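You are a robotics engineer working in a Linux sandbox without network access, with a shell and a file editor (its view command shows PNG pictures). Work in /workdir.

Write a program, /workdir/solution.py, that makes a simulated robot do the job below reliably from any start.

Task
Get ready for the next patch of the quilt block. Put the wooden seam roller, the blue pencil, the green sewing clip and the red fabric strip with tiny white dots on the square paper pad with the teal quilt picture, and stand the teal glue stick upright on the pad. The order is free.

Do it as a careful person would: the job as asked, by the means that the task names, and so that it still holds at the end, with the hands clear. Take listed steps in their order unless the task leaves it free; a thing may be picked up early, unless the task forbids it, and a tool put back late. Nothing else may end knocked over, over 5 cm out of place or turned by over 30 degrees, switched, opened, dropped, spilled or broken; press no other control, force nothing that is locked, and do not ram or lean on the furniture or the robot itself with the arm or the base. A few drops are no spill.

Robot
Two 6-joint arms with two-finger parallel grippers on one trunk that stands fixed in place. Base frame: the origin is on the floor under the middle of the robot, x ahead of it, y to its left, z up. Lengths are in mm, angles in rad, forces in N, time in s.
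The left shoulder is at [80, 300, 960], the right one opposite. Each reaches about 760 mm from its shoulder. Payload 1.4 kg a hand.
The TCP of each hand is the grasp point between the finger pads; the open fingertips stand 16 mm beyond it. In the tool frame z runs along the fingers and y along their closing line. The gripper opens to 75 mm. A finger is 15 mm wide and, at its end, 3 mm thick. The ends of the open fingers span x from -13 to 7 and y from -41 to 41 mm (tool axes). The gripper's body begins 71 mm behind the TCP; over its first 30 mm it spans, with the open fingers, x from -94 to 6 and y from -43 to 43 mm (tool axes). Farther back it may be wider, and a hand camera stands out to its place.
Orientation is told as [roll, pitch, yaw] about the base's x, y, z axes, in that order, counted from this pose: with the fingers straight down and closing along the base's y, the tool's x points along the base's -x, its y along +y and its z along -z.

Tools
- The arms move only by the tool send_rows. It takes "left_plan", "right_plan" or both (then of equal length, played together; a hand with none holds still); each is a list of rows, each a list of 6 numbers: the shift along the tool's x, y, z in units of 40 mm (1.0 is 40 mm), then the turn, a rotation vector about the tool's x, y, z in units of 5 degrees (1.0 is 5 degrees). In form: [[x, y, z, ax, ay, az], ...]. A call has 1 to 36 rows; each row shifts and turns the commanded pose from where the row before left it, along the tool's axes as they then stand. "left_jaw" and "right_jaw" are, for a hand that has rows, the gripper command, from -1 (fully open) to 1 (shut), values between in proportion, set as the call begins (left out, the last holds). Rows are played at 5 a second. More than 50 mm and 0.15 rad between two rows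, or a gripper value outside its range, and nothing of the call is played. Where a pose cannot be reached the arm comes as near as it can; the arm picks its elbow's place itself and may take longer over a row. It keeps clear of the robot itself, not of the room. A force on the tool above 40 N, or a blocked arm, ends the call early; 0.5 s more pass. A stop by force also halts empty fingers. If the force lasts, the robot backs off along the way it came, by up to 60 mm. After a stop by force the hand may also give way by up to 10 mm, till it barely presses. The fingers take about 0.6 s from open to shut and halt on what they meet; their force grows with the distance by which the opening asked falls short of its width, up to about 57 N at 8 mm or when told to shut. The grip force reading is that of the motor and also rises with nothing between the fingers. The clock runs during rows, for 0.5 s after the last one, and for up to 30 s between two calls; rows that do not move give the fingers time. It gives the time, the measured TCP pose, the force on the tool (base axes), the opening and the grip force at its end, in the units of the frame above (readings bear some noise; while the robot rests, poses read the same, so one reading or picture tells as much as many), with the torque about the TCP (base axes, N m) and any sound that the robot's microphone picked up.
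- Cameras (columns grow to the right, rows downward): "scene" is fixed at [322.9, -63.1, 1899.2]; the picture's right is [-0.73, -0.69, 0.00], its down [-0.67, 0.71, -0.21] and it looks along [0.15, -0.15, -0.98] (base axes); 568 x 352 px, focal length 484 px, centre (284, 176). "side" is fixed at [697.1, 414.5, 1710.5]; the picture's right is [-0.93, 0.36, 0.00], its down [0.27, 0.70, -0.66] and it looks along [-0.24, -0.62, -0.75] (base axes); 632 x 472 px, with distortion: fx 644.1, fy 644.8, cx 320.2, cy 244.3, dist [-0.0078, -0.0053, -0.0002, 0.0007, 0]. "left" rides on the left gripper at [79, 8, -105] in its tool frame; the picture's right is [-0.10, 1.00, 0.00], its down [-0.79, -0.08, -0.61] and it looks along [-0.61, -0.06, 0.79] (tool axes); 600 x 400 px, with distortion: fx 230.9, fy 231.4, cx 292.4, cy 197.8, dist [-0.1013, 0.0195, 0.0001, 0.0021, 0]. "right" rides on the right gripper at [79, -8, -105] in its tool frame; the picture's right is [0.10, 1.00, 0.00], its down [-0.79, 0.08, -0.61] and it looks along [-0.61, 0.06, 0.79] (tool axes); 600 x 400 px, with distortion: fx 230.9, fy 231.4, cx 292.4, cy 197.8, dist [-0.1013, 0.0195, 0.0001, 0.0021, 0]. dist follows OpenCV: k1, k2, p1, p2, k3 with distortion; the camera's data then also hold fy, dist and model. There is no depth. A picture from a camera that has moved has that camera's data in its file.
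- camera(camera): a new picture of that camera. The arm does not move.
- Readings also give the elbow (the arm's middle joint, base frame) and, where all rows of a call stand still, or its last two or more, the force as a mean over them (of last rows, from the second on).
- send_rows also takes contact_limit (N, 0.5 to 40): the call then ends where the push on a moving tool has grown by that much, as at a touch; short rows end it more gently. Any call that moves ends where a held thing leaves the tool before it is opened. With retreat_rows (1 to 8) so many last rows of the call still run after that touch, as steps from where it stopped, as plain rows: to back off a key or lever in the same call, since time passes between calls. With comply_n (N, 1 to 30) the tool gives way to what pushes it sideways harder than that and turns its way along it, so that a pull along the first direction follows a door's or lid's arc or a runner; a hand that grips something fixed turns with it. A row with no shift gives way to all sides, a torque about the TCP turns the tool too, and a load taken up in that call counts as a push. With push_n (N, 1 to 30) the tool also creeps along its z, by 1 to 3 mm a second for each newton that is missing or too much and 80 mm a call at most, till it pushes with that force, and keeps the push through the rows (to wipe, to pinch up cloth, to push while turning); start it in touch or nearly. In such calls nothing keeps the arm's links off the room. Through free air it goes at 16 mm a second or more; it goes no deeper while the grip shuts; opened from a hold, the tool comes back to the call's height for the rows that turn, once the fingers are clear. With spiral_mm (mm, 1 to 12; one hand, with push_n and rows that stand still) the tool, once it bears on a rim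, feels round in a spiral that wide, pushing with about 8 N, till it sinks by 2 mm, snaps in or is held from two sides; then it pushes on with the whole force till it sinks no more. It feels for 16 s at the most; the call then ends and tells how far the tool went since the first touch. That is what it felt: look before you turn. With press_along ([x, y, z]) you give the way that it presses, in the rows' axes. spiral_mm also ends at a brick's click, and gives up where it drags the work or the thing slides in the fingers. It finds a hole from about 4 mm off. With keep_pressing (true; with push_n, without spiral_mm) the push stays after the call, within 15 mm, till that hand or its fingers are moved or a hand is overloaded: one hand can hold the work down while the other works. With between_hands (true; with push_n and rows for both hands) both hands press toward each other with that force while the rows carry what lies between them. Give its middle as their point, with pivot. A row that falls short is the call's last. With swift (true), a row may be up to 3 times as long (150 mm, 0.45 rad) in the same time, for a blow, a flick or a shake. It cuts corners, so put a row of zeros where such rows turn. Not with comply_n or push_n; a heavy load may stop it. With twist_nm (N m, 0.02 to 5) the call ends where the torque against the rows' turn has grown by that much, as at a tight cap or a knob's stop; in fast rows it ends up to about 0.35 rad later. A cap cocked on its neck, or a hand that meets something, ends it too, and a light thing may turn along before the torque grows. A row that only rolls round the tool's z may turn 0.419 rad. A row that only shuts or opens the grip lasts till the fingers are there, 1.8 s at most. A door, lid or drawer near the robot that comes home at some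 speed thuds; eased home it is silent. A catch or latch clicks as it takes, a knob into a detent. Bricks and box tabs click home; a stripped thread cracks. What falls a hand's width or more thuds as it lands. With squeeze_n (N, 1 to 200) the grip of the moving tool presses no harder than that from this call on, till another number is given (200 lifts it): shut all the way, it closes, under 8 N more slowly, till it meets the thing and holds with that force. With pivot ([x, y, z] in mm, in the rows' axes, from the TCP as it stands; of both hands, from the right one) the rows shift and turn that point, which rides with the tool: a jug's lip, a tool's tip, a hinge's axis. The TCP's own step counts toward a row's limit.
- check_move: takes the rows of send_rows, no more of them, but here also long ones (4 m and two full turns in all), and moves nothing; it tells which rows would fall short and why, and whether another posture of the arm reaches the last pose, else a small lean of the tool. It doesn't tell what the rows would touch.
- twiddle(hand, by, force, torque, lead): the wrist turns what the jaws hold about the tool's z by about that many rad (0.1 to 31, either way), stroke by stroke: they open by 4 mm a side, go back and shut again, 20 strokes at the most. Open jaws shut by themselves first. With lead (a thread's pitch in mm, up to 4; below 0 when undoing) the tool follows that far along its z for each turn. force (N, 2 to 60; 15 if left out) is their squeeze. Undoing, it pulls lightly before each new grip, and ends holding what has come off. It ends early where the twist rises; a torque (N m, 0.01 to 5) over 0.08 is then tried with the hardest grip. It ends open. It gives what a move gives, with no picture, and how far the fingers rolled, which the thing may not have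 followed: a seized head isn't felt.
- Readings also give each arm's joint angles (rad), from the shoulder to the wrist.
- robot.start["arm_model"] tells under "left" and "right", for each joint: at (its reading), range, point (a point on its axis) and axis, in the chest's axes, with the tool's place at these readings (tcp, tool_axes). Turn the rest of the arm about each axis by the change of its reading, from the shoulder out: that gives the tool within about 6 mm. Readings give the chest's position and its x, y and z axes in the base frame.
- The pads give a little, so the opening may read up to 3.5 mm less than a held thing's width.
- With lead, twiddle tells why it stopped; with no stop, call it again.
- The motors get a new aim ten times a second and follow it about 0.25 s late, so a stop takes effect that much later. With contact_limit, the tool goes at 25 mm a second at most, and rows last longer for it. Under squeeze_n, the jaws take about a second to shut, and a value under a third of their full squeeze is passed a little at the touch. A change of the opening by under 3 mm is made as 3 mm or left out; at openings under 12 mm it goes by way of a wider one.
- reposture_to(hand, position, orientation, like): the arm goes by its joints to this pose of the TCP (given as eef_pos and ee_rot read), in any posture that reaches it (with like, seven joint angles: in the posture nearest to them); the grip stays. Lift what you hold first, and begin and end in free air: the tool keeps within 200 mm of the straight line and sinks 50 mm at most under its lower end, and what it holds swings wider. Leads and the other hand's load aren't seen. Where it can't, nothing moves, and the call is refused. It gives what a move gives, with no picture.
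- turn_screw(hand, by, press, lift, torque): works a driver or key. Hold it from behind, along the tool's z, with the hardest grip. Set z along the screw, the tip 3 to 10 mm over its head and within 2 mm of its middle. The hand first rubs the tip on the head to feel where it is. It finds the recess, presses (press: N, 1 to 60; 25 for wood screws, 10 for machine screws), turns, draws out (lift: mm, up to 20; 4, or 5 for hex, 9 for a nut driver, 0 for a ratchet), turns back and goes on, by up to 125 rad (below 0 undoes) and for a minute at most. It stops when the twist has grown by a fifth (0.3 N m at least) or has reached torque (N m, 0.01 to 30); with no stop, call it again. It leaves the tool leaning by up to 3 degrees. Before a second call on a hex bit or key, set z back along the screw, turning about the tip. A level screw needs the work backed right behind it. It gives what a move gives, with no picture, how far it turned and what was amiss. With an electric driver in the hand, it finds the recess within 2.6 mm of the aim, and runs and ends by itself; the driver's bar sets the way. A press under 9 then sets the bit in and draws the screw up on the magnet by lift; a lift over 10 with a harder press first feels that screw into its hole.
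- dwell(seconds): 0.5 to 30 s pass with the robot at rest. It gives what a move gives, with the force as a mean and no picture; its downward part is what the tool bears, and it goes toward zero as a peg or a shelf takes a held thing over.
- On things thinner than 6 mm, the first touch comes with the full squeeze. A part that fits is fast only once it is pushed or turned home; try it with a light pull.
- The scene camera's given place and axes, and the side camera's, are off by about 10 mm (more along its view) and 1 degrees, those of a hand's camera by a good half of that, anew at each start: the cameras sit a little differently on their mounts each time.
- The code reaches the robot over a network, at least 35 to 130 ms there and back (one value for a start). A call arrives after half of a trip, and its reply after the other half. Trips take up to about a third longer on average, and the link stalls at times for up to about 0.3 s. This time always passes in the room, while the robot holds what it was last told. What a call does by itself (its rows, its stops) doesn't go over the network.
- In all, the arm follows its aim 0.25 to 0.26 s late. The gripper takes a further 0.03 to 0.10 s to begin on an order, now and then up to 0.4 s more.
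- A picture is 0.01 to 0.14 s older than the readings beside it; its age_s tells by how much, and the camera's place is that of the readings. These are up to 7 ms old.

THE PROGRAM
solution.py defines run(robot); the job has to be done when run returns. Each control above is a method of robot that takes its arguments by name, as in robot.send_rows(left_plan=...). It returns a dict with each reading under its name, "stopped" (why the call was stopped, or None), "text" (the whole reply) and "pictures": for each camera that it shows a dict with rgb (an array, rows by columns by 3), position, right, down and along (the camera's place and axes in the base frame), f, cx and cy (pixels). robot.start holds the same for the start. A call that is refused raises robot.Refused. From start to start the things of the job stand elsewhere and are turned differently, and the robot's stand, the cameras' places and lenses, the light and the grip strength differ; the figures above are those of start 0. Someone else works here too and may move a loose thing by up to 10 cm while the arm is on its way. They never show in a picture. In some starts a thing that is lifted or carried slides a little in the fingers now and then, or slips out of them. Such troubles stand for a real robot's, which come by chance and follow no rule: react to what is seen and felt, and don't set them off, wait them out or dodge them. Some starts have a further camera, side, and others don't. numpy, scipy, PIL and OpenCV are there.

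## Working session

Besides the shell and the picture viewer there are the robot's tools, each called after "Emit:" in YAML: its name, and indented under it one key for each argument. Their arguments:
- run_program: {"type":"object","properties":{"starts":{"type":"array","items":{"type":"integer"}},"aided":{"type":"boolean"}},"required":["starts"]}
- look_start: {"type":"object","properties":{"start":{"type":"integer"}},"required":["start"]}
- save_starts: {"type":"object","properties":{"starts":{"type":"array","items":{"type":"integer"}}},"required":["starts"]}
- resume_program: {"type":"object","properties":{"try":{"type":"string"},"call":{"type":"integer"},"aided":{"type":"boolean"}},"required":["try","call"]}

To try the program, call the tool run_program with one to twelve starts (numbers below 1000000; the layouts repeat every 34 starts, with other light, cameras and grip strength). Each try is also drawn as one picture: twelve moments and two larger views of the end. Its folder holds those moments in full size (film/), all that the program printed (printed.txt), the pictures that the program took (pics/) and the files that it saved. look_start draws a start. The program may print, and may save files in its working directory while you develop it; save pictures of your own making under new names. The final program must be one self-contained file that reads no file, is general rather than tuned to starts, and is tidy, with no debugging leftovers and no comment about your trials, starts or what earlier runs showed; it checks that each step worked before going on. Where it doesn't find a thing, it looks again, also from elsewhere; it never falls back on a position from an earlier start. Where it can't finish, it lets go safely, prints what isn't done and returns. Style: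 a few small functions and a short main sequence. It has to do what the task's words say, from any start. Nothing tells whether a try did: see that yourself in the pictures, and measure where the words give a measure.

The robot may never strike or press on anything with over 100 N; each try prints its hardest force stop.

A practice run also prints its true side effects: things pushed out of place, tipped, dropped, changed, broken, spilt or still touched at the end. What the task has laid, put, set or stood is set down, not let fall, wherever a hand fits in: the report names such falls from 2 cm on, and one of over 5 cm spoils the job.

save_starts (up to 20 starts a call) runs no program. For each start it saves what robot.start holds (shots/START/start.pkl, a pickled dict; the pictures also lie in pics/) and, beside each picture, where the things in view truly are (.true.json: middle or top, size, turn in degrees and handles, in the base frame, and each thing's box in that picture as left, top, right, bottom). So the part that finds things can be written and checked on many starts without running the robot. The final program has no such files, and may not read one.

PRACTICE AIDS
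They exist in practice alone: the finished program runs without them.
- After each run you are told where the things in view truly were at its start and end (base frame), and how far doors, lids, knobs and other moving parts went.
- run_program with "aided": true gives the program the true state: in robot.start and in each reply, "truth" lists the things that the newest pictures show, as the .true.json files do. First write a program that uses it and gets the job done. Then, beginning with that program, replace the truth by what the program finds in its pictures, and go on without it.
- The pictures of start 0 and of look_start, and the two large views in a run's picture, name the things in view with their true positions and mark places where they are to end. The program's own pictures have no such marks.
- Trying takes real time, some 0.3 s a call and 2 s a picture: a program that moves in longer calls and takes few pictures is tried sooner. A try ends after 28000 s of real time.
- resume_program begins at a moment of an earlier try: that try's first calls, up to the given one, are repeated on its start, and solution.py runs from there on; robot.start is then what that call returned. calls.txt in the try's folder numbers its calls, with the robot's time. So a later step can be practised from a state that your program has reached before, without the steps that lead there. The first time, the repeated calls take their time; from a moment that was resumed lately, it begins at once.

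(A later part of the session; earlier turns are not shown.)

Emit:
run_program:
  starts: [368,371,372,340,341,345,348,352,356,358]

```text
start 368: the program ran to its end; ended at 501 s after 223 calls; force stops 0; side effects: none; picture: runs/034_start368/film.png
truly, at the start (base frame, mm): dotted fabric strip middle [589.0, -176.0, 902.0], its own corners [[540.0, -152.0, 900.0], [546.0, -188.0, 900.0], [638.0, -198.0, 900.0], [632.0, -161.0, 900.0]], 100% lying open; foundation paper pad middle [508.0, 15.0, 903.0], turned 90.0 degrees; seam roller middle [549.0, 197.0, 911.0], turned -69.0 degrees; pencil middle [467.0, -321.0, 904.0], turned -65.0 degrees; sewing clip middle [413.0, -205.0, 904.0], turned 77.0 degrees; glue stick middle [660.0, -30.0, 942.0], turned -90.0 degrees; green clip jaw middle [413.0, -204.0, 908.0], turned to -0.0 degrees (shut 0.0, open 36.0); seam roller wheel middle [571.0, 139.0, 915.0], turned to 9.5 degrees (shut 0.0, open 360.0); iron cord middle [669.0, 465.0, 921.0]; seam allowance ruler middle [723.0, -345.0, 904.0], turned -4.0 degrees; dark striped fabric strip middle [733.0, -251.0, 903.0], its own corners [[666.0, -217.0, 903.0], [665.0, -254.0, 903.0], [800.0, -282.0, 904.0], [801.0, -245.0, 904.0]], 100% lying open; dark leafy fabric strip middle [734.0, -256.0, 905.0], its own corners [[668.0, -221.0, 904.0], [666.0, -257.0, 903.0], [800.0, -288.0, 903.0], [802.0, -252.0, 905.0]], 100% lying open; pale dotted fabric strip middle [733.0, -167.0, 903.0], its own corners [[680.0, -133.0, 903.0], [678.0, -170.0, 903.0], [787.0, -198.0, 903.0], [788.0, -161.0, 903.0]], 100% lying open
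truly, at the end (base frame, mm): dotted fabric strip middle [544.0, -4.0, 909.0], its own corners [[491.0, -4.0, 907.0], [511.0, -34.0, 907.0], [596.0, -4.0, 907.0], [576.0, 28.0, 907.0]], 100% lying open; foundation paper pad middle [509.0, 10.0, 903.0], turned 91.0 degrees; seam roller middle [505.0, 58.0, 918.0], turned 1.0 degrees; pencil middle [513.0, -60.0, 911.0], turned 0.0 degrees; sewing clip middle [473.0, -26.0, 911.0], turned 0.0 degrees; glue stick middle [459.0, 1.0, 947.0], turned -75.0 degrees
truly, parts that move: green clip jaw turns from 0 (shut) to 36 (open) degrees: -0 at the start, -0 to -0 on the way, -0 at the end; seam roller wheel turns from 0 (shut) to 360 (open) degrees: 9.5 at the start, 9.4 to 11.5 on the way, 11.5 at the end; iron heat dial turns from 0 (shut) to 210 (open) degrees: 0 at the start, 0 to 0 on the way, 0 at the end; iron steam button slides from 0 (shut) to 4 (open) mm: -0 at the start, -0 to -0 on the way, -0 at the end; thread tension dial turns from -90 (shut) to 90 (open) degrees: -0 at the start, -0 to -0 on the way, -0 at the end; presser foot lever turns from 0 (shut) to 50 (open) degrees: 49.4 at the start, 49.4 to 49.4 on the way, 49.4 at the end; bobbin cover slides from 0 (shut) to 45 (open) mm: 0 at the start, 0 to 0 on the way, 0 at the end; sewing machine power switch turns from -14 (shut) to 14 (open) degrees: 14 at the start, 14 to 14 on the way, 14 at the end
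All five things are on the pad.

start 371: the program ran to its end; ended at 489 s after 217 calls; force stops 0; side effects: none; picture: runs/034_start371/film.png
truly, at the start (base frame, mm): dotted fabric strip middle [539.0, -26.0, 902.0], its own corners [[490.0, -2.0, 900.0], [496.0, -38.0, 900.0], [588.0, -48.0, 900.0], [582.0, -11.0, 900.0]], 100% lying open; foundation paper pad middle [398.0, 167.0, 903.0], turned -164.0 degrees; seam roller middle [460.0, 436.0, 911.0], turned -109.0 degrees; pencil middle [405.0, -186.0, 904.0], turned 111.0 degrees; sewing clip middle [506.0, -102.0, 904.0], turned 46.0 degrees; glue stick middle [610.0, 120.0, 942.0], turned -90.0 degrees; seam roller wheel middle [440.0, 378.0, 915.0], turned to 9.5 degrees (shut 0.0, open 360.0); glue stick cap middle [610.0, 120.0, 982.0], turned -90.0 degrees; spare bobbin middle [628.0, -487.0, 912.0], turned -90.0 degrees; wound bobbin middle [628.0, -523.0, 912.0], turned -90.0 degrees; wound bobbin middle [668.0, -487.0, 912.0], turned -90.0 degrees
truly, at the end (base frame, mm): dotted fabric strip middle [403.0, 196.0, 915.0], its own corners [[406.0, 247.0, 907.0], [383.0, 232.0, 907.0], [400.0, 146.0, 911.0], [418.0, 157.0, 907.0]], 58% lying open; foundation paper pad middle [395.0, 166.0, 903.0], turned -164.0 degrees; seam roller middle [352.0, 144.0, 918.0], turned 108.0 degrees; pencil middle [458.0, 187.0, 911.0], turned 106.0 degrees; sewing clip middle [406.0, 106.0, 911.0], turned 91.0 degrees; glue stick middle [437.0, 123.0, 947.0], turned -65.0 degrees; iron cord middle [619.0, 615.0, 921.0]; wound bobbin middle [628.0, -523.0, 912.0], turned -90.0 degrees; seam roller wheel middle [333.0, 203.0, 922.0], turned to 11.1 degrees (shut 0.0, open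 360.0); spare bobbin middle [628.0, -487.0, 912.0], turned -90.0 degrees; spare bobbin middle [668.0, -523.0, 912.0], turned -90.0 degrees
truly, parts that move: seam roller wheel turns from 0 (shut) to 360 (open) degrees: 9.5 at the start, 9.5 to 11.1 on the way, 11.1 at the end; green clip jaw turns from 0 (shut) to 36 (open) degrees: -0 at the start, -0 to -0 on the way, -0 at the end; iron heat dial turns from 0 (shut) to 210 (open) degrees: 0 at the start, 0 to 0 on the way, 0 at the end; sewing machine power switch turns from -14 (shut) to 14 (open) degrees: 14 at the start, 14 to 14 on the way, 14 at the end; speed slider slides from 0 (shut) to 40 (open) mm: 0 at the start, 0 to 0 on the way, 0 at the end; thread tension dial turns from -90 (shut) to 90 (open) degrees: -0 at the start, -0 to -0 on the way, -0 at the end; bobbin cover slides from 0 (shut) to 45 (open) mm: 0 at the start, 0 to 0 on the way, 0 at the end; iron steam button slides from 0 (shut) to 4 (open) mm: -0 at the start, -0 to -0 on the way, -0 at the end
All five things are on the pad.

start 372: the program ran to its end; ended at 507 s after 224 calls; force stops 0; side effects: none; picture: runs/034_start372/film.png
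truly, at the start (base frame, mm): dotted fabric strip middle [589.0, -76.0, 902.0], its own corners [[540.0, -52.0, 900.0], [546.0, -88.0, 900.0], [638.0, -98.0, 900.0], [632.0, -61.0, 900.0]], 100% lying open; foundation paper pad middle [487.0, 107.0, 903.0], turned 91.0 degrees; seam roller middle [488.0, 387.0, 911.0], turned -107.0 degrees; pencil middle [578.0, -190.0, 904.0], turned -73.0 degrees; sewing clip middle [549.0, -24.0, 904.0], turned -52.0 degrees; glue stick middle [660.0, 70.0, 942.0], turned -90.0 degrees; seam roller wheel middle [470.0, 328.0, 915.0], turned to 9.5 degrees (shut 0.0, open 360.0); green clip jaw middle [550.0, -25.0, 908.0], turned to -0.0 degrees (shut 0.0, open 36.0); seam allowance ruler middle [723.0, -245.0, 904.0], turned -4.0 degrees; glue stick cap middle [660.0, 70.0, 982.0], turned -90.0 degrees; spare bobbin middle [678.0, -537.0, 912.0], turned -90.0 degrees
truly, at the end (base frame, mm): dotted fabric strip middle [461.0, 62.0, 915.0], its own corners [[410.0, 68.0, 907.0], [424.0, 45.0, 907.0], [511.0, 56.0, 911.0], [501.0, 76.0, 907.0]], 63% lying open; foundation paper pad middle [488.0, 107.0, 903.0], turned 91.0 degrees; seam roller middle [485.0, 163.0, 918.0], turned -163.0 degrees; pencil middle [487.0, 118.0, 911.0], turned 22.0 degrees; sewing clip middle [534.0, 101.0, 911.0], turned 7.0 degrees; glue stick middle [543.0, 56.0, 947.0], turned -70.0 degrees
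truly, parts that move: seam roller wheel turns from 0 (shut) to 360 (open) degrees: 9.5 at the start, 8.9 to 9.5 on the way, 9.1 at the end; green clip jaw turns from 0 (shut) to 36 (open) degrees: -0 at the start, -0 to -0 on the way, -0 at the end; iron heat dial turns from 0 (shut) to 210 (open) degrees: 0 at the start, 0 to 0 on the way, 0 at the end; iron steam button slides from 0 (shut) to 4 (open) mm: -0 at the start, -0 to -0 on the way, -0 at the end; sewing machine power switch turns from -14 (shut) to 14 (open) degrees: 14 at the start, 14 to 14 on the way, 14 at the end; speed slider slides from 0 (shut) to 40 (open) mm: 0 at the start, 0 to 0 on the way, 0 at the end; stitch length dial turns from -60 (shut) to 60 (open) degrees: -60 at the start, -60 to -60 on the way, -60 at the end; thread tension dial turns from -90 (shut) to 90 (open) degrees: -0 at the start, -0 to -0 on the way, -0 at the end
All five things are on the pad.

start 340: the program ran to its end; ended at 427 s after 195 calls; force stops 0; side effects: none; picture: runs/034_start340/film.png
truly, at the start (base frame, mm): dotted fabric strip middle [589.0, -276.0, 902.0], its own corners [[540.0, -252.0, 900.0], [546.0, -288.0, 900.0], [638.0, -298.0, 900.0], [632.0, -261.0, 900.0]], 100% lying open; foundation paper pad middle [520.0, -120.0, 903.0], turned -90.0 degrees; seam roller middle [481.0, 56.0, 911.0], turned -124.0 degrees; pencil middle [487.0, -352.0, 904.0], turned -109.0 degrees; sewing clip middle [382.0, -239.0, 904.0], turned 166.0 degrees; glue stick middle [660.0, -130.0, 942.0], turned -90.0 degrees; green clip jaw middle [381.0, -239.0, 908.0], turned to -0.0 degrees (shut 0.0, open 36.0); seam roller wheel middle [446.0, 5.0, 915.0], turned to 9.5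 degrees (shut 0.0, open 360.0); iron cord middle [669.0, 365.0, 921.0]; glue stick cap middle [660.0, -130.0, 982.0], turned -90.0 degrees; pale dotted fabric strip middle [733.0, -267.0, 903.0], its own corners [[680.0, -233.0, 903.0], [678.0, -270.0, 903.0], [787.0, -298.0, 903.0], [788.0, -261.0, 903.0]], 100% lying open; pale flowered fabric strip middle [735.0, -271.0, 904.0], its own corners [[678.0, -244.0, 904.0], [681.0, -281.0, 903.0], [792.0, -295.0, 903.0], [789.0, -258.0, 903.0]], 100% lying open; dark striped fabric strip middle [733.0, -351.0, 903.0], its own corners [[666.0, -317.0, 903.0], [665.0, -354.0, 903.0], [800.0, -382.0, 904.0], [801.0, -345.0, 904.0]], 100% lying open; plain fabric strip middle [736.0, -275.0, 905.0], its own corners [[678.0, -251.0, 907.0], [682.0, -286.0, 903.0], [794.0, -298.0, 903.0], [790.0, -261.0, 904.0]], 100% lying open; dark leafy fabric strip middle [734.0, -356.0, 905.0], its own corners [[668.0, -321.0, 904.0], [666.0, -357.0, 903.0], [800.0, -388.0, 903.0], [802.0, -352.0, 905.0]], 100% lying open; seam allowance ruler middle [723.0, -445.0, 904.0], turned -4.0 degrees
truly, at the end (base frame, mm): dotted fabric strip middle [552.0, -181.0, 909.0], its own corners [[500.0, -171.0, 907.0], [515.0, -204.0, 907.0], [599.0, -193.0, 907.0], [590.0, -158.0, 907.0]], 100% lying open; foundation paper pad middle [520.0, -120.0, 903.0], turned -90.0 degrees; seam roller middle [517.0, -65.0, 918.0], turned -179.0 degrees; pencil middle [528.0, -122.0, 911.0], turned -150.0 degrees; sewing clip middle [468.0, -124.0, 911.0], turned -135.0 degrees; glue stick middle [576.0, -133.0, 947.0], turned -46.0 degrees
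truly, parts that move: green clip jaw turns from 0 (shut) to 36 (open) degrees: -0 at the start, -0 to -0 on the way, -0 at the end; seam roller wheel turns from 0 (shut) to 360 (open) degrees: 9.5 at the start, 6.9 to 9.5 on the way, 7.2 at the end; iron heat dial turns from 0 (shut) to 210 (open) degrees: 0 at the start, 0 to 0 on the way, 0 at the end; thread tension dial turns from -90 (shut) to 90 (open) degrees: -0 at the start, -0 to -0 on the way, -0 at the end; thread take-up lever turns from 0 (shut) to 48 (open) degrees: 0.2 at the start, 0.2 to 0.2 on the way, 0.2 at the end; bobbin cover slides from 0 (shut) to 45 (open) mm: 0 at the start, 0 to 0 on the way, 0 at the end; sewing machine power switch turns from -14 (shut) to 14 (open) degrees: 14 at the start, 14 to 14 on the way, 14 at the end; presser foot lever turns from 0 (shut) to 50 (open) degrees: 49.4 at the start, 49.4 to 49.4 on the way, 49.4 at the end
All five things are on the pad.

start 341: the program ran to its end; ended at 431 s after 190 calls; force stops 0; side effects: none; picture: runs/034_start341/film.png
truly, at the start (base frame, mm): dotted fabric strip middle [539.0, 74.0, 902.0], its own corners [[490.0, 98.0, 900.0], [496.0, 62.0, 900.0], [588.0, 52.0, 900.0], [582.0, 89.0, 900.0]], 100% lying open; foundation paper pad middle [434.0, 230.0, 903.0], turned -163.0 degrees; seam roller middle [483.0, 490.0, 911.0], turned -71.0 degrees; pencil middle [406.0, -46.0, 904.0], turned -107.0 degrees; sewing clip middle [519.0, 3.0, 904.0], turned -75.0 degrees; glue stick middle [610.0, 220.0, 942.0], turned -90.0 degrees; seam roller wheel middle [503.0, 432.0, 915.0], turned to 9.5 degrees (shut 0.0, open 360.0); glue stick cap middle [610.0, 220.0, 982.0], turned -90.0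 degrees; green clip jaw middle [519.0, 2.0, 908.0], turned to -0.0 degrees (shut 0.0, open 36.0); wound bobbin middle [628.0, -423.0, 912.0], turned -90.0 degrees; spare bobbin middle [628.0, -387.0, 912.0], turned -90.0 degrees; spare bobbin middle [668.0, -423.0, 912.0], turned -90.0 degrees
truly, at the end (base frame, mm): dotted fabric strip middle [382.0, 183.0, 910.0], its own corners [[387.0, 232.0, 907.0], [355.0, 217.0, 907.0], [381.0, 133.0, 907.0], [412.0, 155.0, 907.0]], 94% lying open; foundation paper pad middle [434.0, 230.0, 903.0], turned -163.0 degrees; seam roller middle [464.0, 254.0, 918.0], turned -56.0 degrees; pencil middle [426.0, 235.0, 911.0], turned -58.0 degrees; sewing clip middle [478.0, 288.0, 911.0], turned -43.0 degrees; glue stick middle [369.0, 268.0, 947.0], turned -117.0 degrees; glue stick cap middle [369.0, 268.0, 987.0], turned -117.0 degrees; green clip jaw middle [479.0, 287.0, 915.0], turned to -0.0 degrees (shut 0.0, open 36.0); iron cord middle [619.0, 715.0, 921.0]; wound bobbin middle [628.0, -423.0, 912.0], turned -90.0 degrees
truly, parts that move: seam roller wheel turns from 0 (shut) to 360 (open) degrees: 9.5 at the start, 9.5 to 11.3 on the way, 11.1 at the end; green clip jaw turns from 0 (shut) to 36 (open) degrees: -0 at the start, -0 to 0.6 on the way, -0 at the end; iron heat dial turns from 0 (shut) to 210 (open) degrees: 0 at the start, 0 to 0 on the way, 0 at the end; sewing machine power switch turns from -14 (shut) to 14 (open) degrees: 14 at the start, 14 to 14 on the way, 14 at the end; stitch length dial turns from -60 (shut) to 60 (open) degrees: -60 at the start, -60 to -60 on the way, -60 at the end; speed slider slides from 0 (shut) to 40 (open) mm: 0 at the start, 0 to 0 on the way, 0 at the end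; iron steam button slides from 0 (shut) to 4 (open) mm: -0 at the start, -0 to -0 on the way, -0 at the end; thread tension dial turns from -90 (shut) to 90 (open) degrees: -0 at the start, -0 to -0 on the way, -0 at the end
All five things are on the pad.

start 345: the program ran to its end; ended at 412 s after 184 calls; force stops 0; side effects: none; picture: runs/034_start345/film.png
truly, at the start (base frame, mm): dotted fabric strip middle [589.0, -276.0, 902.0], its own corners [[540.0, -252.0, 900.0], [546.0, -288.0, 900.0], [638.0, -298.0, 900.0], [632.0, -261.0, 900.0]], 100% lying open; foundation paper pad middle [485.0, -123.0, 903.0], turned -11.0 degrees; seam roller middle [530.0, 149.0, 911.0], turned 24.0 degrees; pencil middle [586.0, -359.0, 905.0], turned 41.0 degrees; sewing clip middle [429.0, -362.0, 904.0], turned 138.0 degrees; glue stick middle [660.0, -130.0, 942.0], turned -90.0 degrees; green clip jaw middle [428.0, -361.0, 908.0], turned to -0.0 degrees (shut 0.0, open 36.0); seam roller wheel middle [586.0, 174.0, 915.0], turned to 9.5 degrees (shut 0.0, open 360.0); iron cord middle [669.0, 365.0, 921.0]; glue stick cap middle [660.0, -130.0, 982.0], turned -90.0 degrees; pale dotted fabric strip middle [733.0, -267.0, 903.0], its own corners [[680.0, -233.0, 903.0], [678.0, -270.0, 903.0], [787.0, -298.0, 903.0], [788.0, -261.0, 903.0]], 100% lying open; pale flowered fabric strip middle [735.0, -271.0, 904.0], its own corners [[678.0, -244.0, 904.0], [681.0, -281.0, 903.0], [792.0, -295.0, 903.0], [789.0, -258.0, 903.0]], 100% lying open; dark striped fabric strip middle [733.0, -351.0, 903.0], its own corners [[666.0, -317.0, 903.0], [665.0, -354.0, 903.0], [800.0, -382.0, 904.0], [801.0, -345.0, 904.0]], 100% lying open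; plain fabric strip middle [736.0, -275.0, 905.0], its own corners [[678.0, -251.0, 907.0], [682.0, -286.0, 903.0], [794.0, -298.0, 903.0], [790.0, -261.0, 904.0]], 100% lying open; dark leafy fabric strip middle [734.0, -356.0, 905.0], its own corners [[668.0, -321.0, 904.0], [666.0, -357.0, 903.0], [800.0, -388.0, 903.0], [802.0, -352.0, 905.0]], 100% lying open; seam allowance ruler middle [723.0, -445.0, 904.0], turned -4.0 degrees
truly, at the end (base frame, mm): dotted fabric strip middle [504.0, -181.0, 909.0], its own corners [[452.0, -170.0, 907.0], [466.0, -203.0, 907.0], [556.0, -192.0, 907.0], [542.0, -158.0, 907.0]], 100% lying open; foundation paper pad middle [485.0, -123.0, 903.0], turned -11.0 degrees; seam roller middle [432.0, -127.0, 918.0], turned -101.0 degrees; pencil middle [493.0, -60.0, 911.0], turned -26.0 degrees; sewing clip middle [480.0, -110.0, 911.0], turned -176.0 degrees; glue stick middle [522.0, -120.0, 947.0], turned -35.0 degrees; seam roller wheel middle [420.0, -188.0, 922.0], turned to 23.7 degrees (shut 0.0, open 360.0)
truly, parts that move: green clip jaw turns from 0 (shut) to 36 (open) degrees: -0 at the start, -0 to -0 on the way, -0 at the end; seam roller wheel turns from 0 (shut) to 360 (open) degrees: 9.5 at the start, 8.7 to 23.7 on the way, 23.7 at the end; iron heat dial turns from 0 (shut) to 210 (open) degrees: 0 at the start, 0 to 0 on the way, 0 at the end; thread tension dial turns from -90 (shut) to 90 (open) degrees: -0 at the start, -0 to -0 on the way, -0 at the end; thread take-up lever turns from 0 (shut) to 48 (open) degrees: 0.2 at the start, 0.2 to 0.2 on the way, 0.2 at the end; bobbin cover slides from 0 (shut) to 45 (open) mm: 0 at the start, 0 to 0 on the way, 0 at the end; presser foot slides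 from 0 (shut) to 9 (open) mm: 8.9 at the start, 8.9 to 8.9 on the way, 8.9 at the end; presser foot lever turns from 0 (shut) to 50 (open) degrees: 49.4 at the start, 49.4 to 49.4 on the way, 49.4 at the end
All five things are on the pad.

start 348: the program ran to its end; ended at 437 s after 197 calls; force stops 0; side effects: none; picture: runs/034_start348/film.png
truly, at the start (base frame, mm): dotted fabric strip middle [539.0, -226.0, 902.0], its own corners [[490.0, -202.0, 900.0], [496.0, -238.0, 900.0], [588.0, -248.0, 900.0], [582.0, -211.0, 900.0]], 100% lying open; foundation paper pad middle [452.0, -59.0, 903.0], turned -91.0 degrees; seam roller middle [440.0, 122.0, 911.0], turned -54.0 degrees; pencil middle [517.0, -388.0, 904.0], turned -126.0 degrees; sewing clip middle [330.0, -242.0, 904.0], turned 175.0 degrees; glue stick middle [610.0, -80.0, 942.0], turned -90.0 degrees; green clip jaw middle [329.0, -242.0, 908.0], turned to -0.0 degrees (shut 0.0, open 36.0); seam roller wheel middle [476.0, 71.0, 915.0], turned to 9.5 degrees (shut 0.0, open 360.0); iron cord middle [619.0, 415.0, 921.0]
truly, at the end (base frame, mm): dotted fabric strip middle [447.0, -114.0, 910.0], its own corners [[395.0, -107.0, 907.0], [413.0, -137.0, 907.0], [496.0, -126.0, 907.0], [485.0, -91.0, 907.0]], 100% lying open; foundation paper pad middle [451.0, -54.0, 903.0], turned -91.0 degrees; seam roller middle [461.0, 1.0, 918.0], turned -17.0 degrees; pencil middle [457.0, -48.0, 911.0], turned 148.0 degrees; sewing clip middle [388.0, -50.0, 911.0], turned -167.0 degrees; glue stick middle [432.0, -66.0, 947.0], turned -117.0 degrees; iron cord middle [619.0, 415.0, 921.0]; spare bobbin middle [628.0, -687.0, 912.0], turned -90.0 degrees; wound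 bobbin middle [628.0, -723.0, 912.0], turned -90.0 degrees
truly, parts that move: green clip jaw turns from 0 (shut) to 36 (open) degrees: -0 at the start, -0 to -0 on the way, -0 at the end; seam roller wheel turns from 0 (shut) to 360 (open) degrees: 9.5 at the start, 8.3 to 15.2 on the way, 15.2 at the end; iron heat dial turns from 0 (shut) to 210 (open) degrees: 0 at the start, 0 to 0 on the way, 0 at the end; iron steam button slides from 0 (shut) to 4 (open) mm: -0 at the start, -0 to -0 on the way, -0 at the end; thread tension dial turns from -90 (shut) to 90 (open) degrees: -0 at the start, -0 to -0 on the way, -0 at the end; presser foot lever turns from 0 (shut) to 50 (open) degrees: 49.4 at the start, 49.4 to 49.4 on the way, 49.4 at the end; bobbin cover slides from 0 (shut) to 45 (open) mm: 0 at the start, 0 to 0 on the way, 0 at the end; sewing machine power switch turns from -14 (shut) to 14 (open) degrees: 14 at the start, 14 to 14 on the way, 14 at the end
All five things are on the pad.

start 352: the program ran to its end; ended at 510 s after 235 calls; force stops 0; side effects: none; picture: runs/034_start352/film.png
truly, at the start (base frame, mm): dotted fabric strip middle [539.0, -226.0, 902.0], its own corners [[490.0, -202.0, 900.0], [496.0, -238.0, 900.0], [588.0, -248.0, 900.0], [582.0, -211.0, 900.0]], 100% lying open; foundation paper pad middle [424.0, -67.0, 903.0], turned 6.0 degrees; seam roller middle [368.0, 108.0, 911.0], turned -140.0 degrees; pencil middle [456.0, -347.0, 904.0], turned 24.0 degrees; sewing clip middle [323.0, -235.0, 904.0], turned 48.0 degrees; glue stick middle [610.0, -80.0, 942.0], turned -90.0 degrees; seam roller wheel middle [320.0, 68.0, 915.0], turned to 9.5 degrees (shut 0.0, open 360.0);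 green clip jaw middle [324.0, -234.0, 908.0], turned to -0.0 degrees (shut 0.0, open 36.0); iron cord middle [619.0, 415.0, 921.0]
truly, at the end (base frame, mm): dotted fabric strip middle [393.0, -25.0, 914.0], its own corners [[344.0, -40.0, 907.0], [371.0, -56.0, 907.0], [440.0, -10.0, 907.0], [416.0, 5.0, 907.0]], 69% lying open; foundation paper pad middle [425.0, -73.0, 903.0], turned 6.0 degrees; seam roller middle [432.0, -95.0, 918.0], turned -176.0 degrees; pencil middle [429.0, -140.0, 911.0], turned 6.0 degrees; sewing clip middle [452.0, -48.0, 911.0], turned 13.0 degrees; glue stick middle [475.0, -16.0, 947.0], turned -9.0 degrees; iron cord middle [619.0, 415.0, 921.0]
truly, parts that move: seam roller wheel turns from 0 (shut) to 360 (open) degrees: 9.5 at the start, 9.5 to 9.6 on the way, 9.5 at the end; green clip jaw turns from 0 (shut) to 36 (open) degrees: -0 at the start, -0 to 0.2 on the way, -0 at the end; iron heat dial turns from 0 (shut) to 210 (open) degrees: 0 at the start, 0 to 0 on the way, 0 at the end; thread tension dial turns from -90 (shut) to 90 (open) degrees: -0 at the start, -0 to -0 on the way, -0 at the end; presser foot lever turns from 0 (shut) to 50 (open) degrees: 49.4 at the start, 49.4 to 49.4 on the way, 49.4 at the end; bobbin cover slides from 0 (shut) to 45 (open) mm: 0 at the start, 0 to 0 on the way, 0 at the end; presser foot slides from 0 (shut) to 9 (open) mm: 8.9 at the start, 8.9 to 8.9 on the way, 8.9 at the end; sewing machine power switch turns from -14 (shut) to 14 (open) degrees: 14 at the start, 14 to 14 on the way, 14 at the end
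All five things are on the pad.

start 356: the program ran to its end; ended at 415 s after 190 calls; force stops 0; side effects: none; picture: runs/034_start356/film.png
truly, at the start (base frame, mm): dotted fabric strip middle [539.0, -176.0, 902.0], its own corners [[490.0, -152.0, 900.0], [496.0, -188.0, 900.0], [588.0, -198.0, 900.0], [582.0, -161.0, 900.0]], 100% lying open; foundation paper pad middle [470.0, -20.0, 903.0], turned -90.0 degrees; seam roller middle [377.0, 123.0, 911.0], turned 162.0 degrees; pencil middle [371.0, -292.0, 904.0], turned -74.0 degrees; sewing clip middle [430.0, -190.0, 904.0], turned 67.0 degrees; glue stick middle [610.0, -30.0, 942.0], turned -90.0 degrees; seam roller wheel middle [319.0, 143.0, 915.0], turned to 9.5 degrees (shut 0.0, open 360.0); green clip jaw middle [430.0, -189.0, 908.0], turned to -0.0 degrees (shut 0.0, open 36.0); iron cord middle [619.0, 465.0, 921.0]; glue stick cap middle [610.0, -30.0, 982.0], turned -90.0 degrees
truly, at the end (base frame, mm): dotted fabric strip middle [443.0, 34.0, 910.0], its own corners [[390.0, 45.0, 907.0], [404.0, 12.0, 907.0], [493.0, 23.0, 907.0], [480.0, 57.0, 907.0]], 100% lying open; foundation paper pad middle [471.0, -24.0, 903.0], turned -90.0 degrees; seam roller middle [476.0, -27.0, 918.0], turned -180.0 degrees; pencil middle [466.0, -73.0, 911.0], turned 15.0 degrees; sewing clip middle [536.0, -79.0, 911.0], turned 14.0 degrees; glue stick middle [518.0, 22.0, 947.0], turned -86.0 degrees; iron cord middle [619.0, 465.0, 921.0]; spare bobbin middle [628.0, -637.0, 912.0], turned -90.0 degrees; wound bobbin middle [628.0, -673.0, 912.0], turned -90.0 degrees
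truly, parts that move: seam roller wheel turns from 0 (shut) to 360 (open) degrees: 9.5 at the start, 8 to 9.5 on the way, 8.8 at the end; green clip jaw turns from 0 (shut) to 36 (open) degrees: -0 at the start, -0 to -0 on the way, -0 at the end; iron heat dial turns from 0 (shut) to 210 (open) degrees: 0 at the start, 0 to 0 on the way, 0 at the end; thread tension dial turns from -90 (shut) to 90 (open) degrees: -0 at the start, -0 to -0 on the way, -0 at the end; thread take-up lever turns from 0 (shut) to 48 (open) degrees: 0.2 at the start, 0.2 to 0.2 on the way, 0.2 at the end; bobbin cover slides from 0 (shut) to 45 (open) mm: 0 at the start, 0 to 0 on the way, 0 at the end; presser foot slides from 0 (shut) to 9 (open) mm: 8.9 at the start, 8.9 to 8.9 on the way, 8.9 at the end; sewing machine power switch turns from -14 (shut) to 14 (open) degrees: 14 at the start, 14 to 14 on the way, 14 at the end
All five things are on the pad.

start 358: the program ran to its end; ended at 450 s after 210 calls; force stops 0; side effects: none; picture: runs/034_start358/film.png
truly, at the start (base frame, mm): dotted fabric strip middle [589.0, -276.0, 902.0], its own corners [[540.0, -252.0, 900.0], [546.0, -288.0, 900.0], [638.0, -298.0, 900.0], [632.0, -261.0, 900.0]], 100% lying open; foundation paper pad middle [446.0, -84.0, 903.0], turned 42.0 degrees; seam roller middle [509.0, 138.0, 911.0], turned -22.0 degrees; pencil middle [576.0, -408.0, 904.0], turned -78.0 degrees; sewing clip middle [501.0, -292.0, 904.0], turned 120.0 degrees; glue stick middle [660.0, -130.0, 942.0], turned -90.0 degrees; green clip jaw middle [500.0, -291.0, 908.0], turned to -0.0 degrees (shut 0.0, open 36.0); seam roller wheel middle [567.0, 115.0, 915.0], turned to 9.5 degrees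 (shut 0.0, open 360.0); iron cord middle [669.0, 365.0, 921.0]; glue stick cap middle [660.0, -130.0, 982.0], turned -90.0 degrees; pale dotted fabric strip middle [733.0, -267.0, 903.0], its own corners [[680.0, -233.0, 903.0], [678.0, -270.0, 903.0], [787.0, -298.0, 903.0], [788.0, -261.0, 903.0]], 100% lying open; pale flowered fabric strip middle [735.0, -271.0, 904.0], its own corners [[678.0, -244.0, 904.0], [681.0, -281.0, 903.0], [792.0, -295.0, 903.0], [789.0, -258.0, 903.0]], 100% lying open; dark striped fabric strip middle [733.0, -351.0, 903.0], its own corners [[666.0, -317.0, 903.0], [665.0, -354.0, 903.0], [800.0, -382.0, 904.0], [801.0, -345.0, 904.0]], 100% lying open; plain fabric strip middle [736.0, -275.0, 905.0], its own corners [[678.0, -251.0, 907.0], [682.0, -286.0, 903.0], [794.0, -298.0, 903.0], [790.0, -261.0, 904.0]], 100% lying open; dark leafy fabric strip middle [734.0, -356.0, 905.0], its own corners [[668.0, -321.0, 904.0], [666.0, -357.0, 903.0], [800.0, -388.0, 903.0], [802.0, -352.0, 905.0]], 100% lying open; seam allowance ruler middle [723.0, -445.0, 904.0], turned -4.0 degrees
truly, at the end (base frame, mm): dotted fabric strip middle [458.0, -19.0, 910.0], its own corners [[411.0, -5.0, 907.0], [418.0, -36.0, 907.0], [507.0, -30.0, 907.0], [493.0, 5.0, 907.0]], 100% lying open; foundation paper pad middle [446.0, -84.0, 903.0], turned 42.0 degrees; seam roller middle [413.0, -121.0, 918.0], turned -32.0 degrees; pencil middle [445.0, -67.0, 911.0], turned -3.0 degrees; sewing clip middle [512.0, -107.0, 911.0], turned -138.0 degrees; glue stick middle [453.0, -97.0, 947.0], turned -67.0 degrees
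truly, parts that move: green clip jaw turns from 0 (shut) to 36 (open) degrees: -0 at the start, -0 to -0 on the way, -0 at the end; seam roller wheel turns from 0 (shut) to 360 (open) degrees: 9.5 at the start, 6.3 to 19.5 on the way, 19.5 at the end; iron heat dial turns from 0 (shut) to 210 (open) degrees: 0 at the start, 0 to 0 on the way, 0 at the end; thread tension dial turns from -90 (shut) to 90 (open) degrees: -0 at the start, -0 to -0 on the way, -0 at the end; bobbin cover slides from 0 (shut) to 45 (open) mm: 0 at the start, 0 to 0 on the way, 0 at the end; presser foot slides from 0 (shut) to 9 (open) mm: 8.9 at the start, 8.9 to 8.9 on the way, 8.9 at the end; thread take-up lever turns from 0 (shut) to 48 (open) degrees: 0.2 at the start, 0.2 to 0.2 on the way, 0.2 at the end; presser foot lever turns from 0 (shut) to 50 (open) degrees: 49.4 at the start, 49.4 to 49.4 on the way, 49.4 at the end
All five things are on the pad.
```

```bash
cd /workdir; cmp solution.py dev/final_v2.py && echo same; wc -l solution.py; ls runs | tail -15; ls runs/034_start368
```

```text
same
1181 solution.py
033_start164
033_start28
033_start62
033_start66
033_start97
034_start340
034_start341
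034_start345
034_start348
034_start352
034_start356
034_start358
034_start368
034_start371
034_start372
calls.txt
film
film.png
pics
printed.txt
solution.py
```

View /workdir/runs/034_start368/film.png

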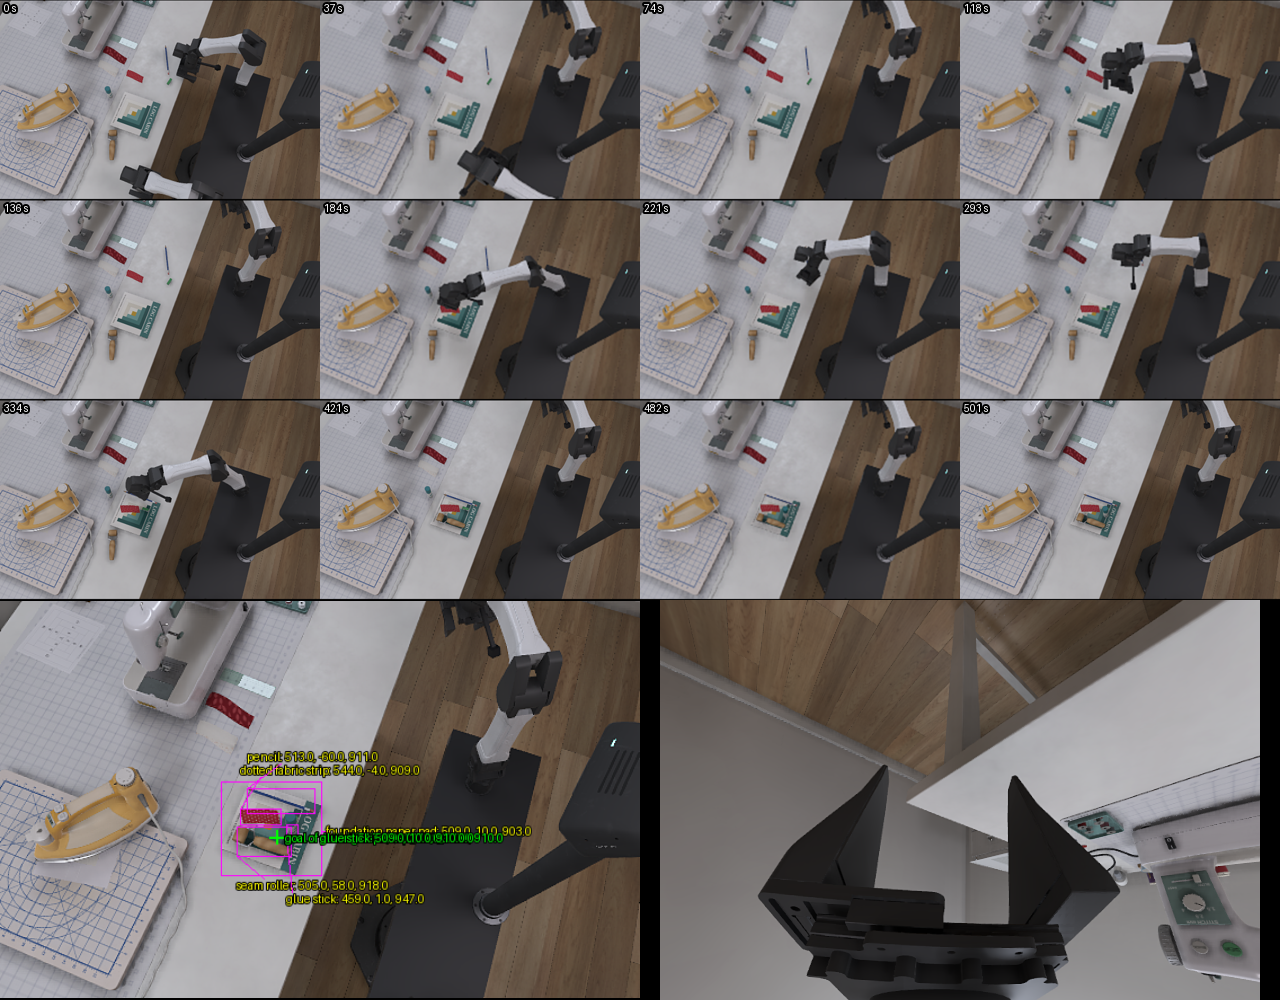

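```bash
cd /workdir; for s in 368 371 372 340 341 345 348 352 356 358; do echo "== $s"; cat runs/034_start$s/printed.txt | head -20; wc -l runs/034_start$s/calls.txt; done; ls runs/034_start368/film runs/034_start368/pics | head -80; head -20 runs/034_start368/calls.txt
```

```text
== 368
All five things are on the pad.
223 runs/034_start368/calls.txt
== 371
All five things are on the pad.
217 runs/034_start371/calls.txt
== 372
All five things are on the pad.
224 runs/034_start372/calls.txt
== 340
All five things are on the pad.
195 runs/034_start340/calls.txt
== 341
All five things are on the pad.
190 runs/034_start341/calls.txt
== 345
All five things are on the pad.
184 runs/034_start345/calls.txt
== 348
All five things are on the pad.
197 runs/034_start348/calls.txt
== 352
All five things are on the pad.
235 runs/034_start352/calls.txt
== 356
All five things are on the pad.
190 runs/034_start356/calls.txt
== 358
All five things are on the pad.
210 runs/034_start358/calls.txt
runs/034_start368/film:
00_0s.png
01_37s.png
02_74s.png
03_118s.png
04_136s.png
05_184s.png
06_221s.png
07_293s.png
08_334s.png
09_421s.png
10_482s.png
11_501s.png

runs/034_start368/pics:
000_left.json
000_left.png
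000_right.json
000_right.png
000_scene.json
000_scene.png
000_side.json
000_side.png
007_scene.json
007_scene.png
011_left.json
011_left.png
015_left.json
015_left.png
019_left.json
019_left.png
023_left.json
023_left.png
027_left.json
027_left.png
031_left.json
031_left.png
034_scene.json
034_scene.png
038_right.json
038_right.png
042_right.json
042_right.png
046_right.json
046_right.png
050_right.json
050_right.png
054_right.json
054_right.png
058_right.json
058_right.png
061_scene.json
061_scene.png
062_scene.json
062_scene.png
066_right.json
066_right.png
071_right.json
071_right.png
082_scene.json
082_scene.png
094_right.json
094_right.png
097_scene.json
097_scene.png
102_right.json
102_right.png
106_right.json
106_right.png
118_scene.json
118_scene.png
131_right.json
131_right.png
133_scene.json
133_scene.png
136_right.json
136_right.png
141_right.json
141_right.png
152_right.json
1 3.2 s send_rows
2 6.8 s send_rows
3 10.0 s send_rows
4 13.7 s send_rows
5 13.8 s camera
6 19.9 s send_rows
7 22.5 s dwell
8 22.6 s camera
9 26.8 s send_rows
10 29.4 s dwell
11 29.6 s camera
12 36.9 s send_rows
13 39.6 s dwell
14 39.7 s camera
15 47.0 s send_rows
16 49.7 s dwell
17 49.9 s camera
18 56.3 s send_rows
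19 58.9 s dwell
20 59.0 s camera
```

```bash
cd /workdir; export OMP_NUM_THREADS=1; cat > /tmp/ends.py <<'E'
import glob, json, numpy as np, cv2, os
S=[368,371,372,340,341,345,348,352,356,358]
tiles=[]
for s in S:
    fs=sorted(glob.glob(f'runs/034_start{s}/pics/*_scene.png'))
    f=fs[-1]
    im=cv2.imread(f)
    print(s,f,im.shape, sorted(glob.glob(f'runs/034_start{s}/film/*'))[-1])
    t=cv2.resize(im,None,fx=1,fy=1)
    cv2.putText(t,str(s),(5,20),0,0.7,(0,255,255),2)
    tiles.append(cv2.resize(t,(568,352)))
while len(tiles)%3: tiles.append(np.zeros_like(tiles[0]))
cv2.imwrite('/workdir/dev/ends034.png',np.vstack([np.hstack(tiles[i:i+3]) for i in range(0,len(tiles),3)]))
E
python3 /tmp/ends.py; cat runs/034_start368/pics/007_scene.json
```

```text
368 runs/034_start368/pics/251_scene.png (352, 568, 3) runs/034_start368/film/11_501s.png
371 runs/034_start371/pics/247_scene.png (352, 568, 3) runs/034_start371/film/11_489s.png
372 runs/034_start372/pics/255_scene.png (352, 568, 3) runs/034_start372/film/11_507s.png
340 runs/034_start340/pics/224_scene.png (352, 568, 3) runs/034_start340/film/11_427s.png
341 runs/034_start341/pics/218_scene.png (352, 568, 3) runs/034_start341/film/11_431s.png
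345 runs/034_start345/pics/212_scene.png (352, 568, 3) runs/034_start345/film/11_412s.png
348 runs/034_start348/pics/225_scene.png (352, 568, 3) runs/034_start348/film/11_437s.png
352 runs/034_start352/pics/263_scene.png (352, 568, 3) runs/034_start352/film/11_510s.png
356 runs/034_start356/pics/217_scene.png (352, 568, 3) runs/034_start356/film/11_415s.png
358 runs/034_start358/pics/241_scene.png (352, 568, 3) runs/034_start358/film/11_450s.png
{"position": [268.9, 374.8, 2154.0], "right": [-0.9416, -0.3368, 0.0], "down": [-0.3105, 0.868, -0.3875], "along": [0.1305, -0.3649, -0.9219], "f": 483.6, "cx": 284.0, "cy": 176.0, "age_s": 0.085}
```

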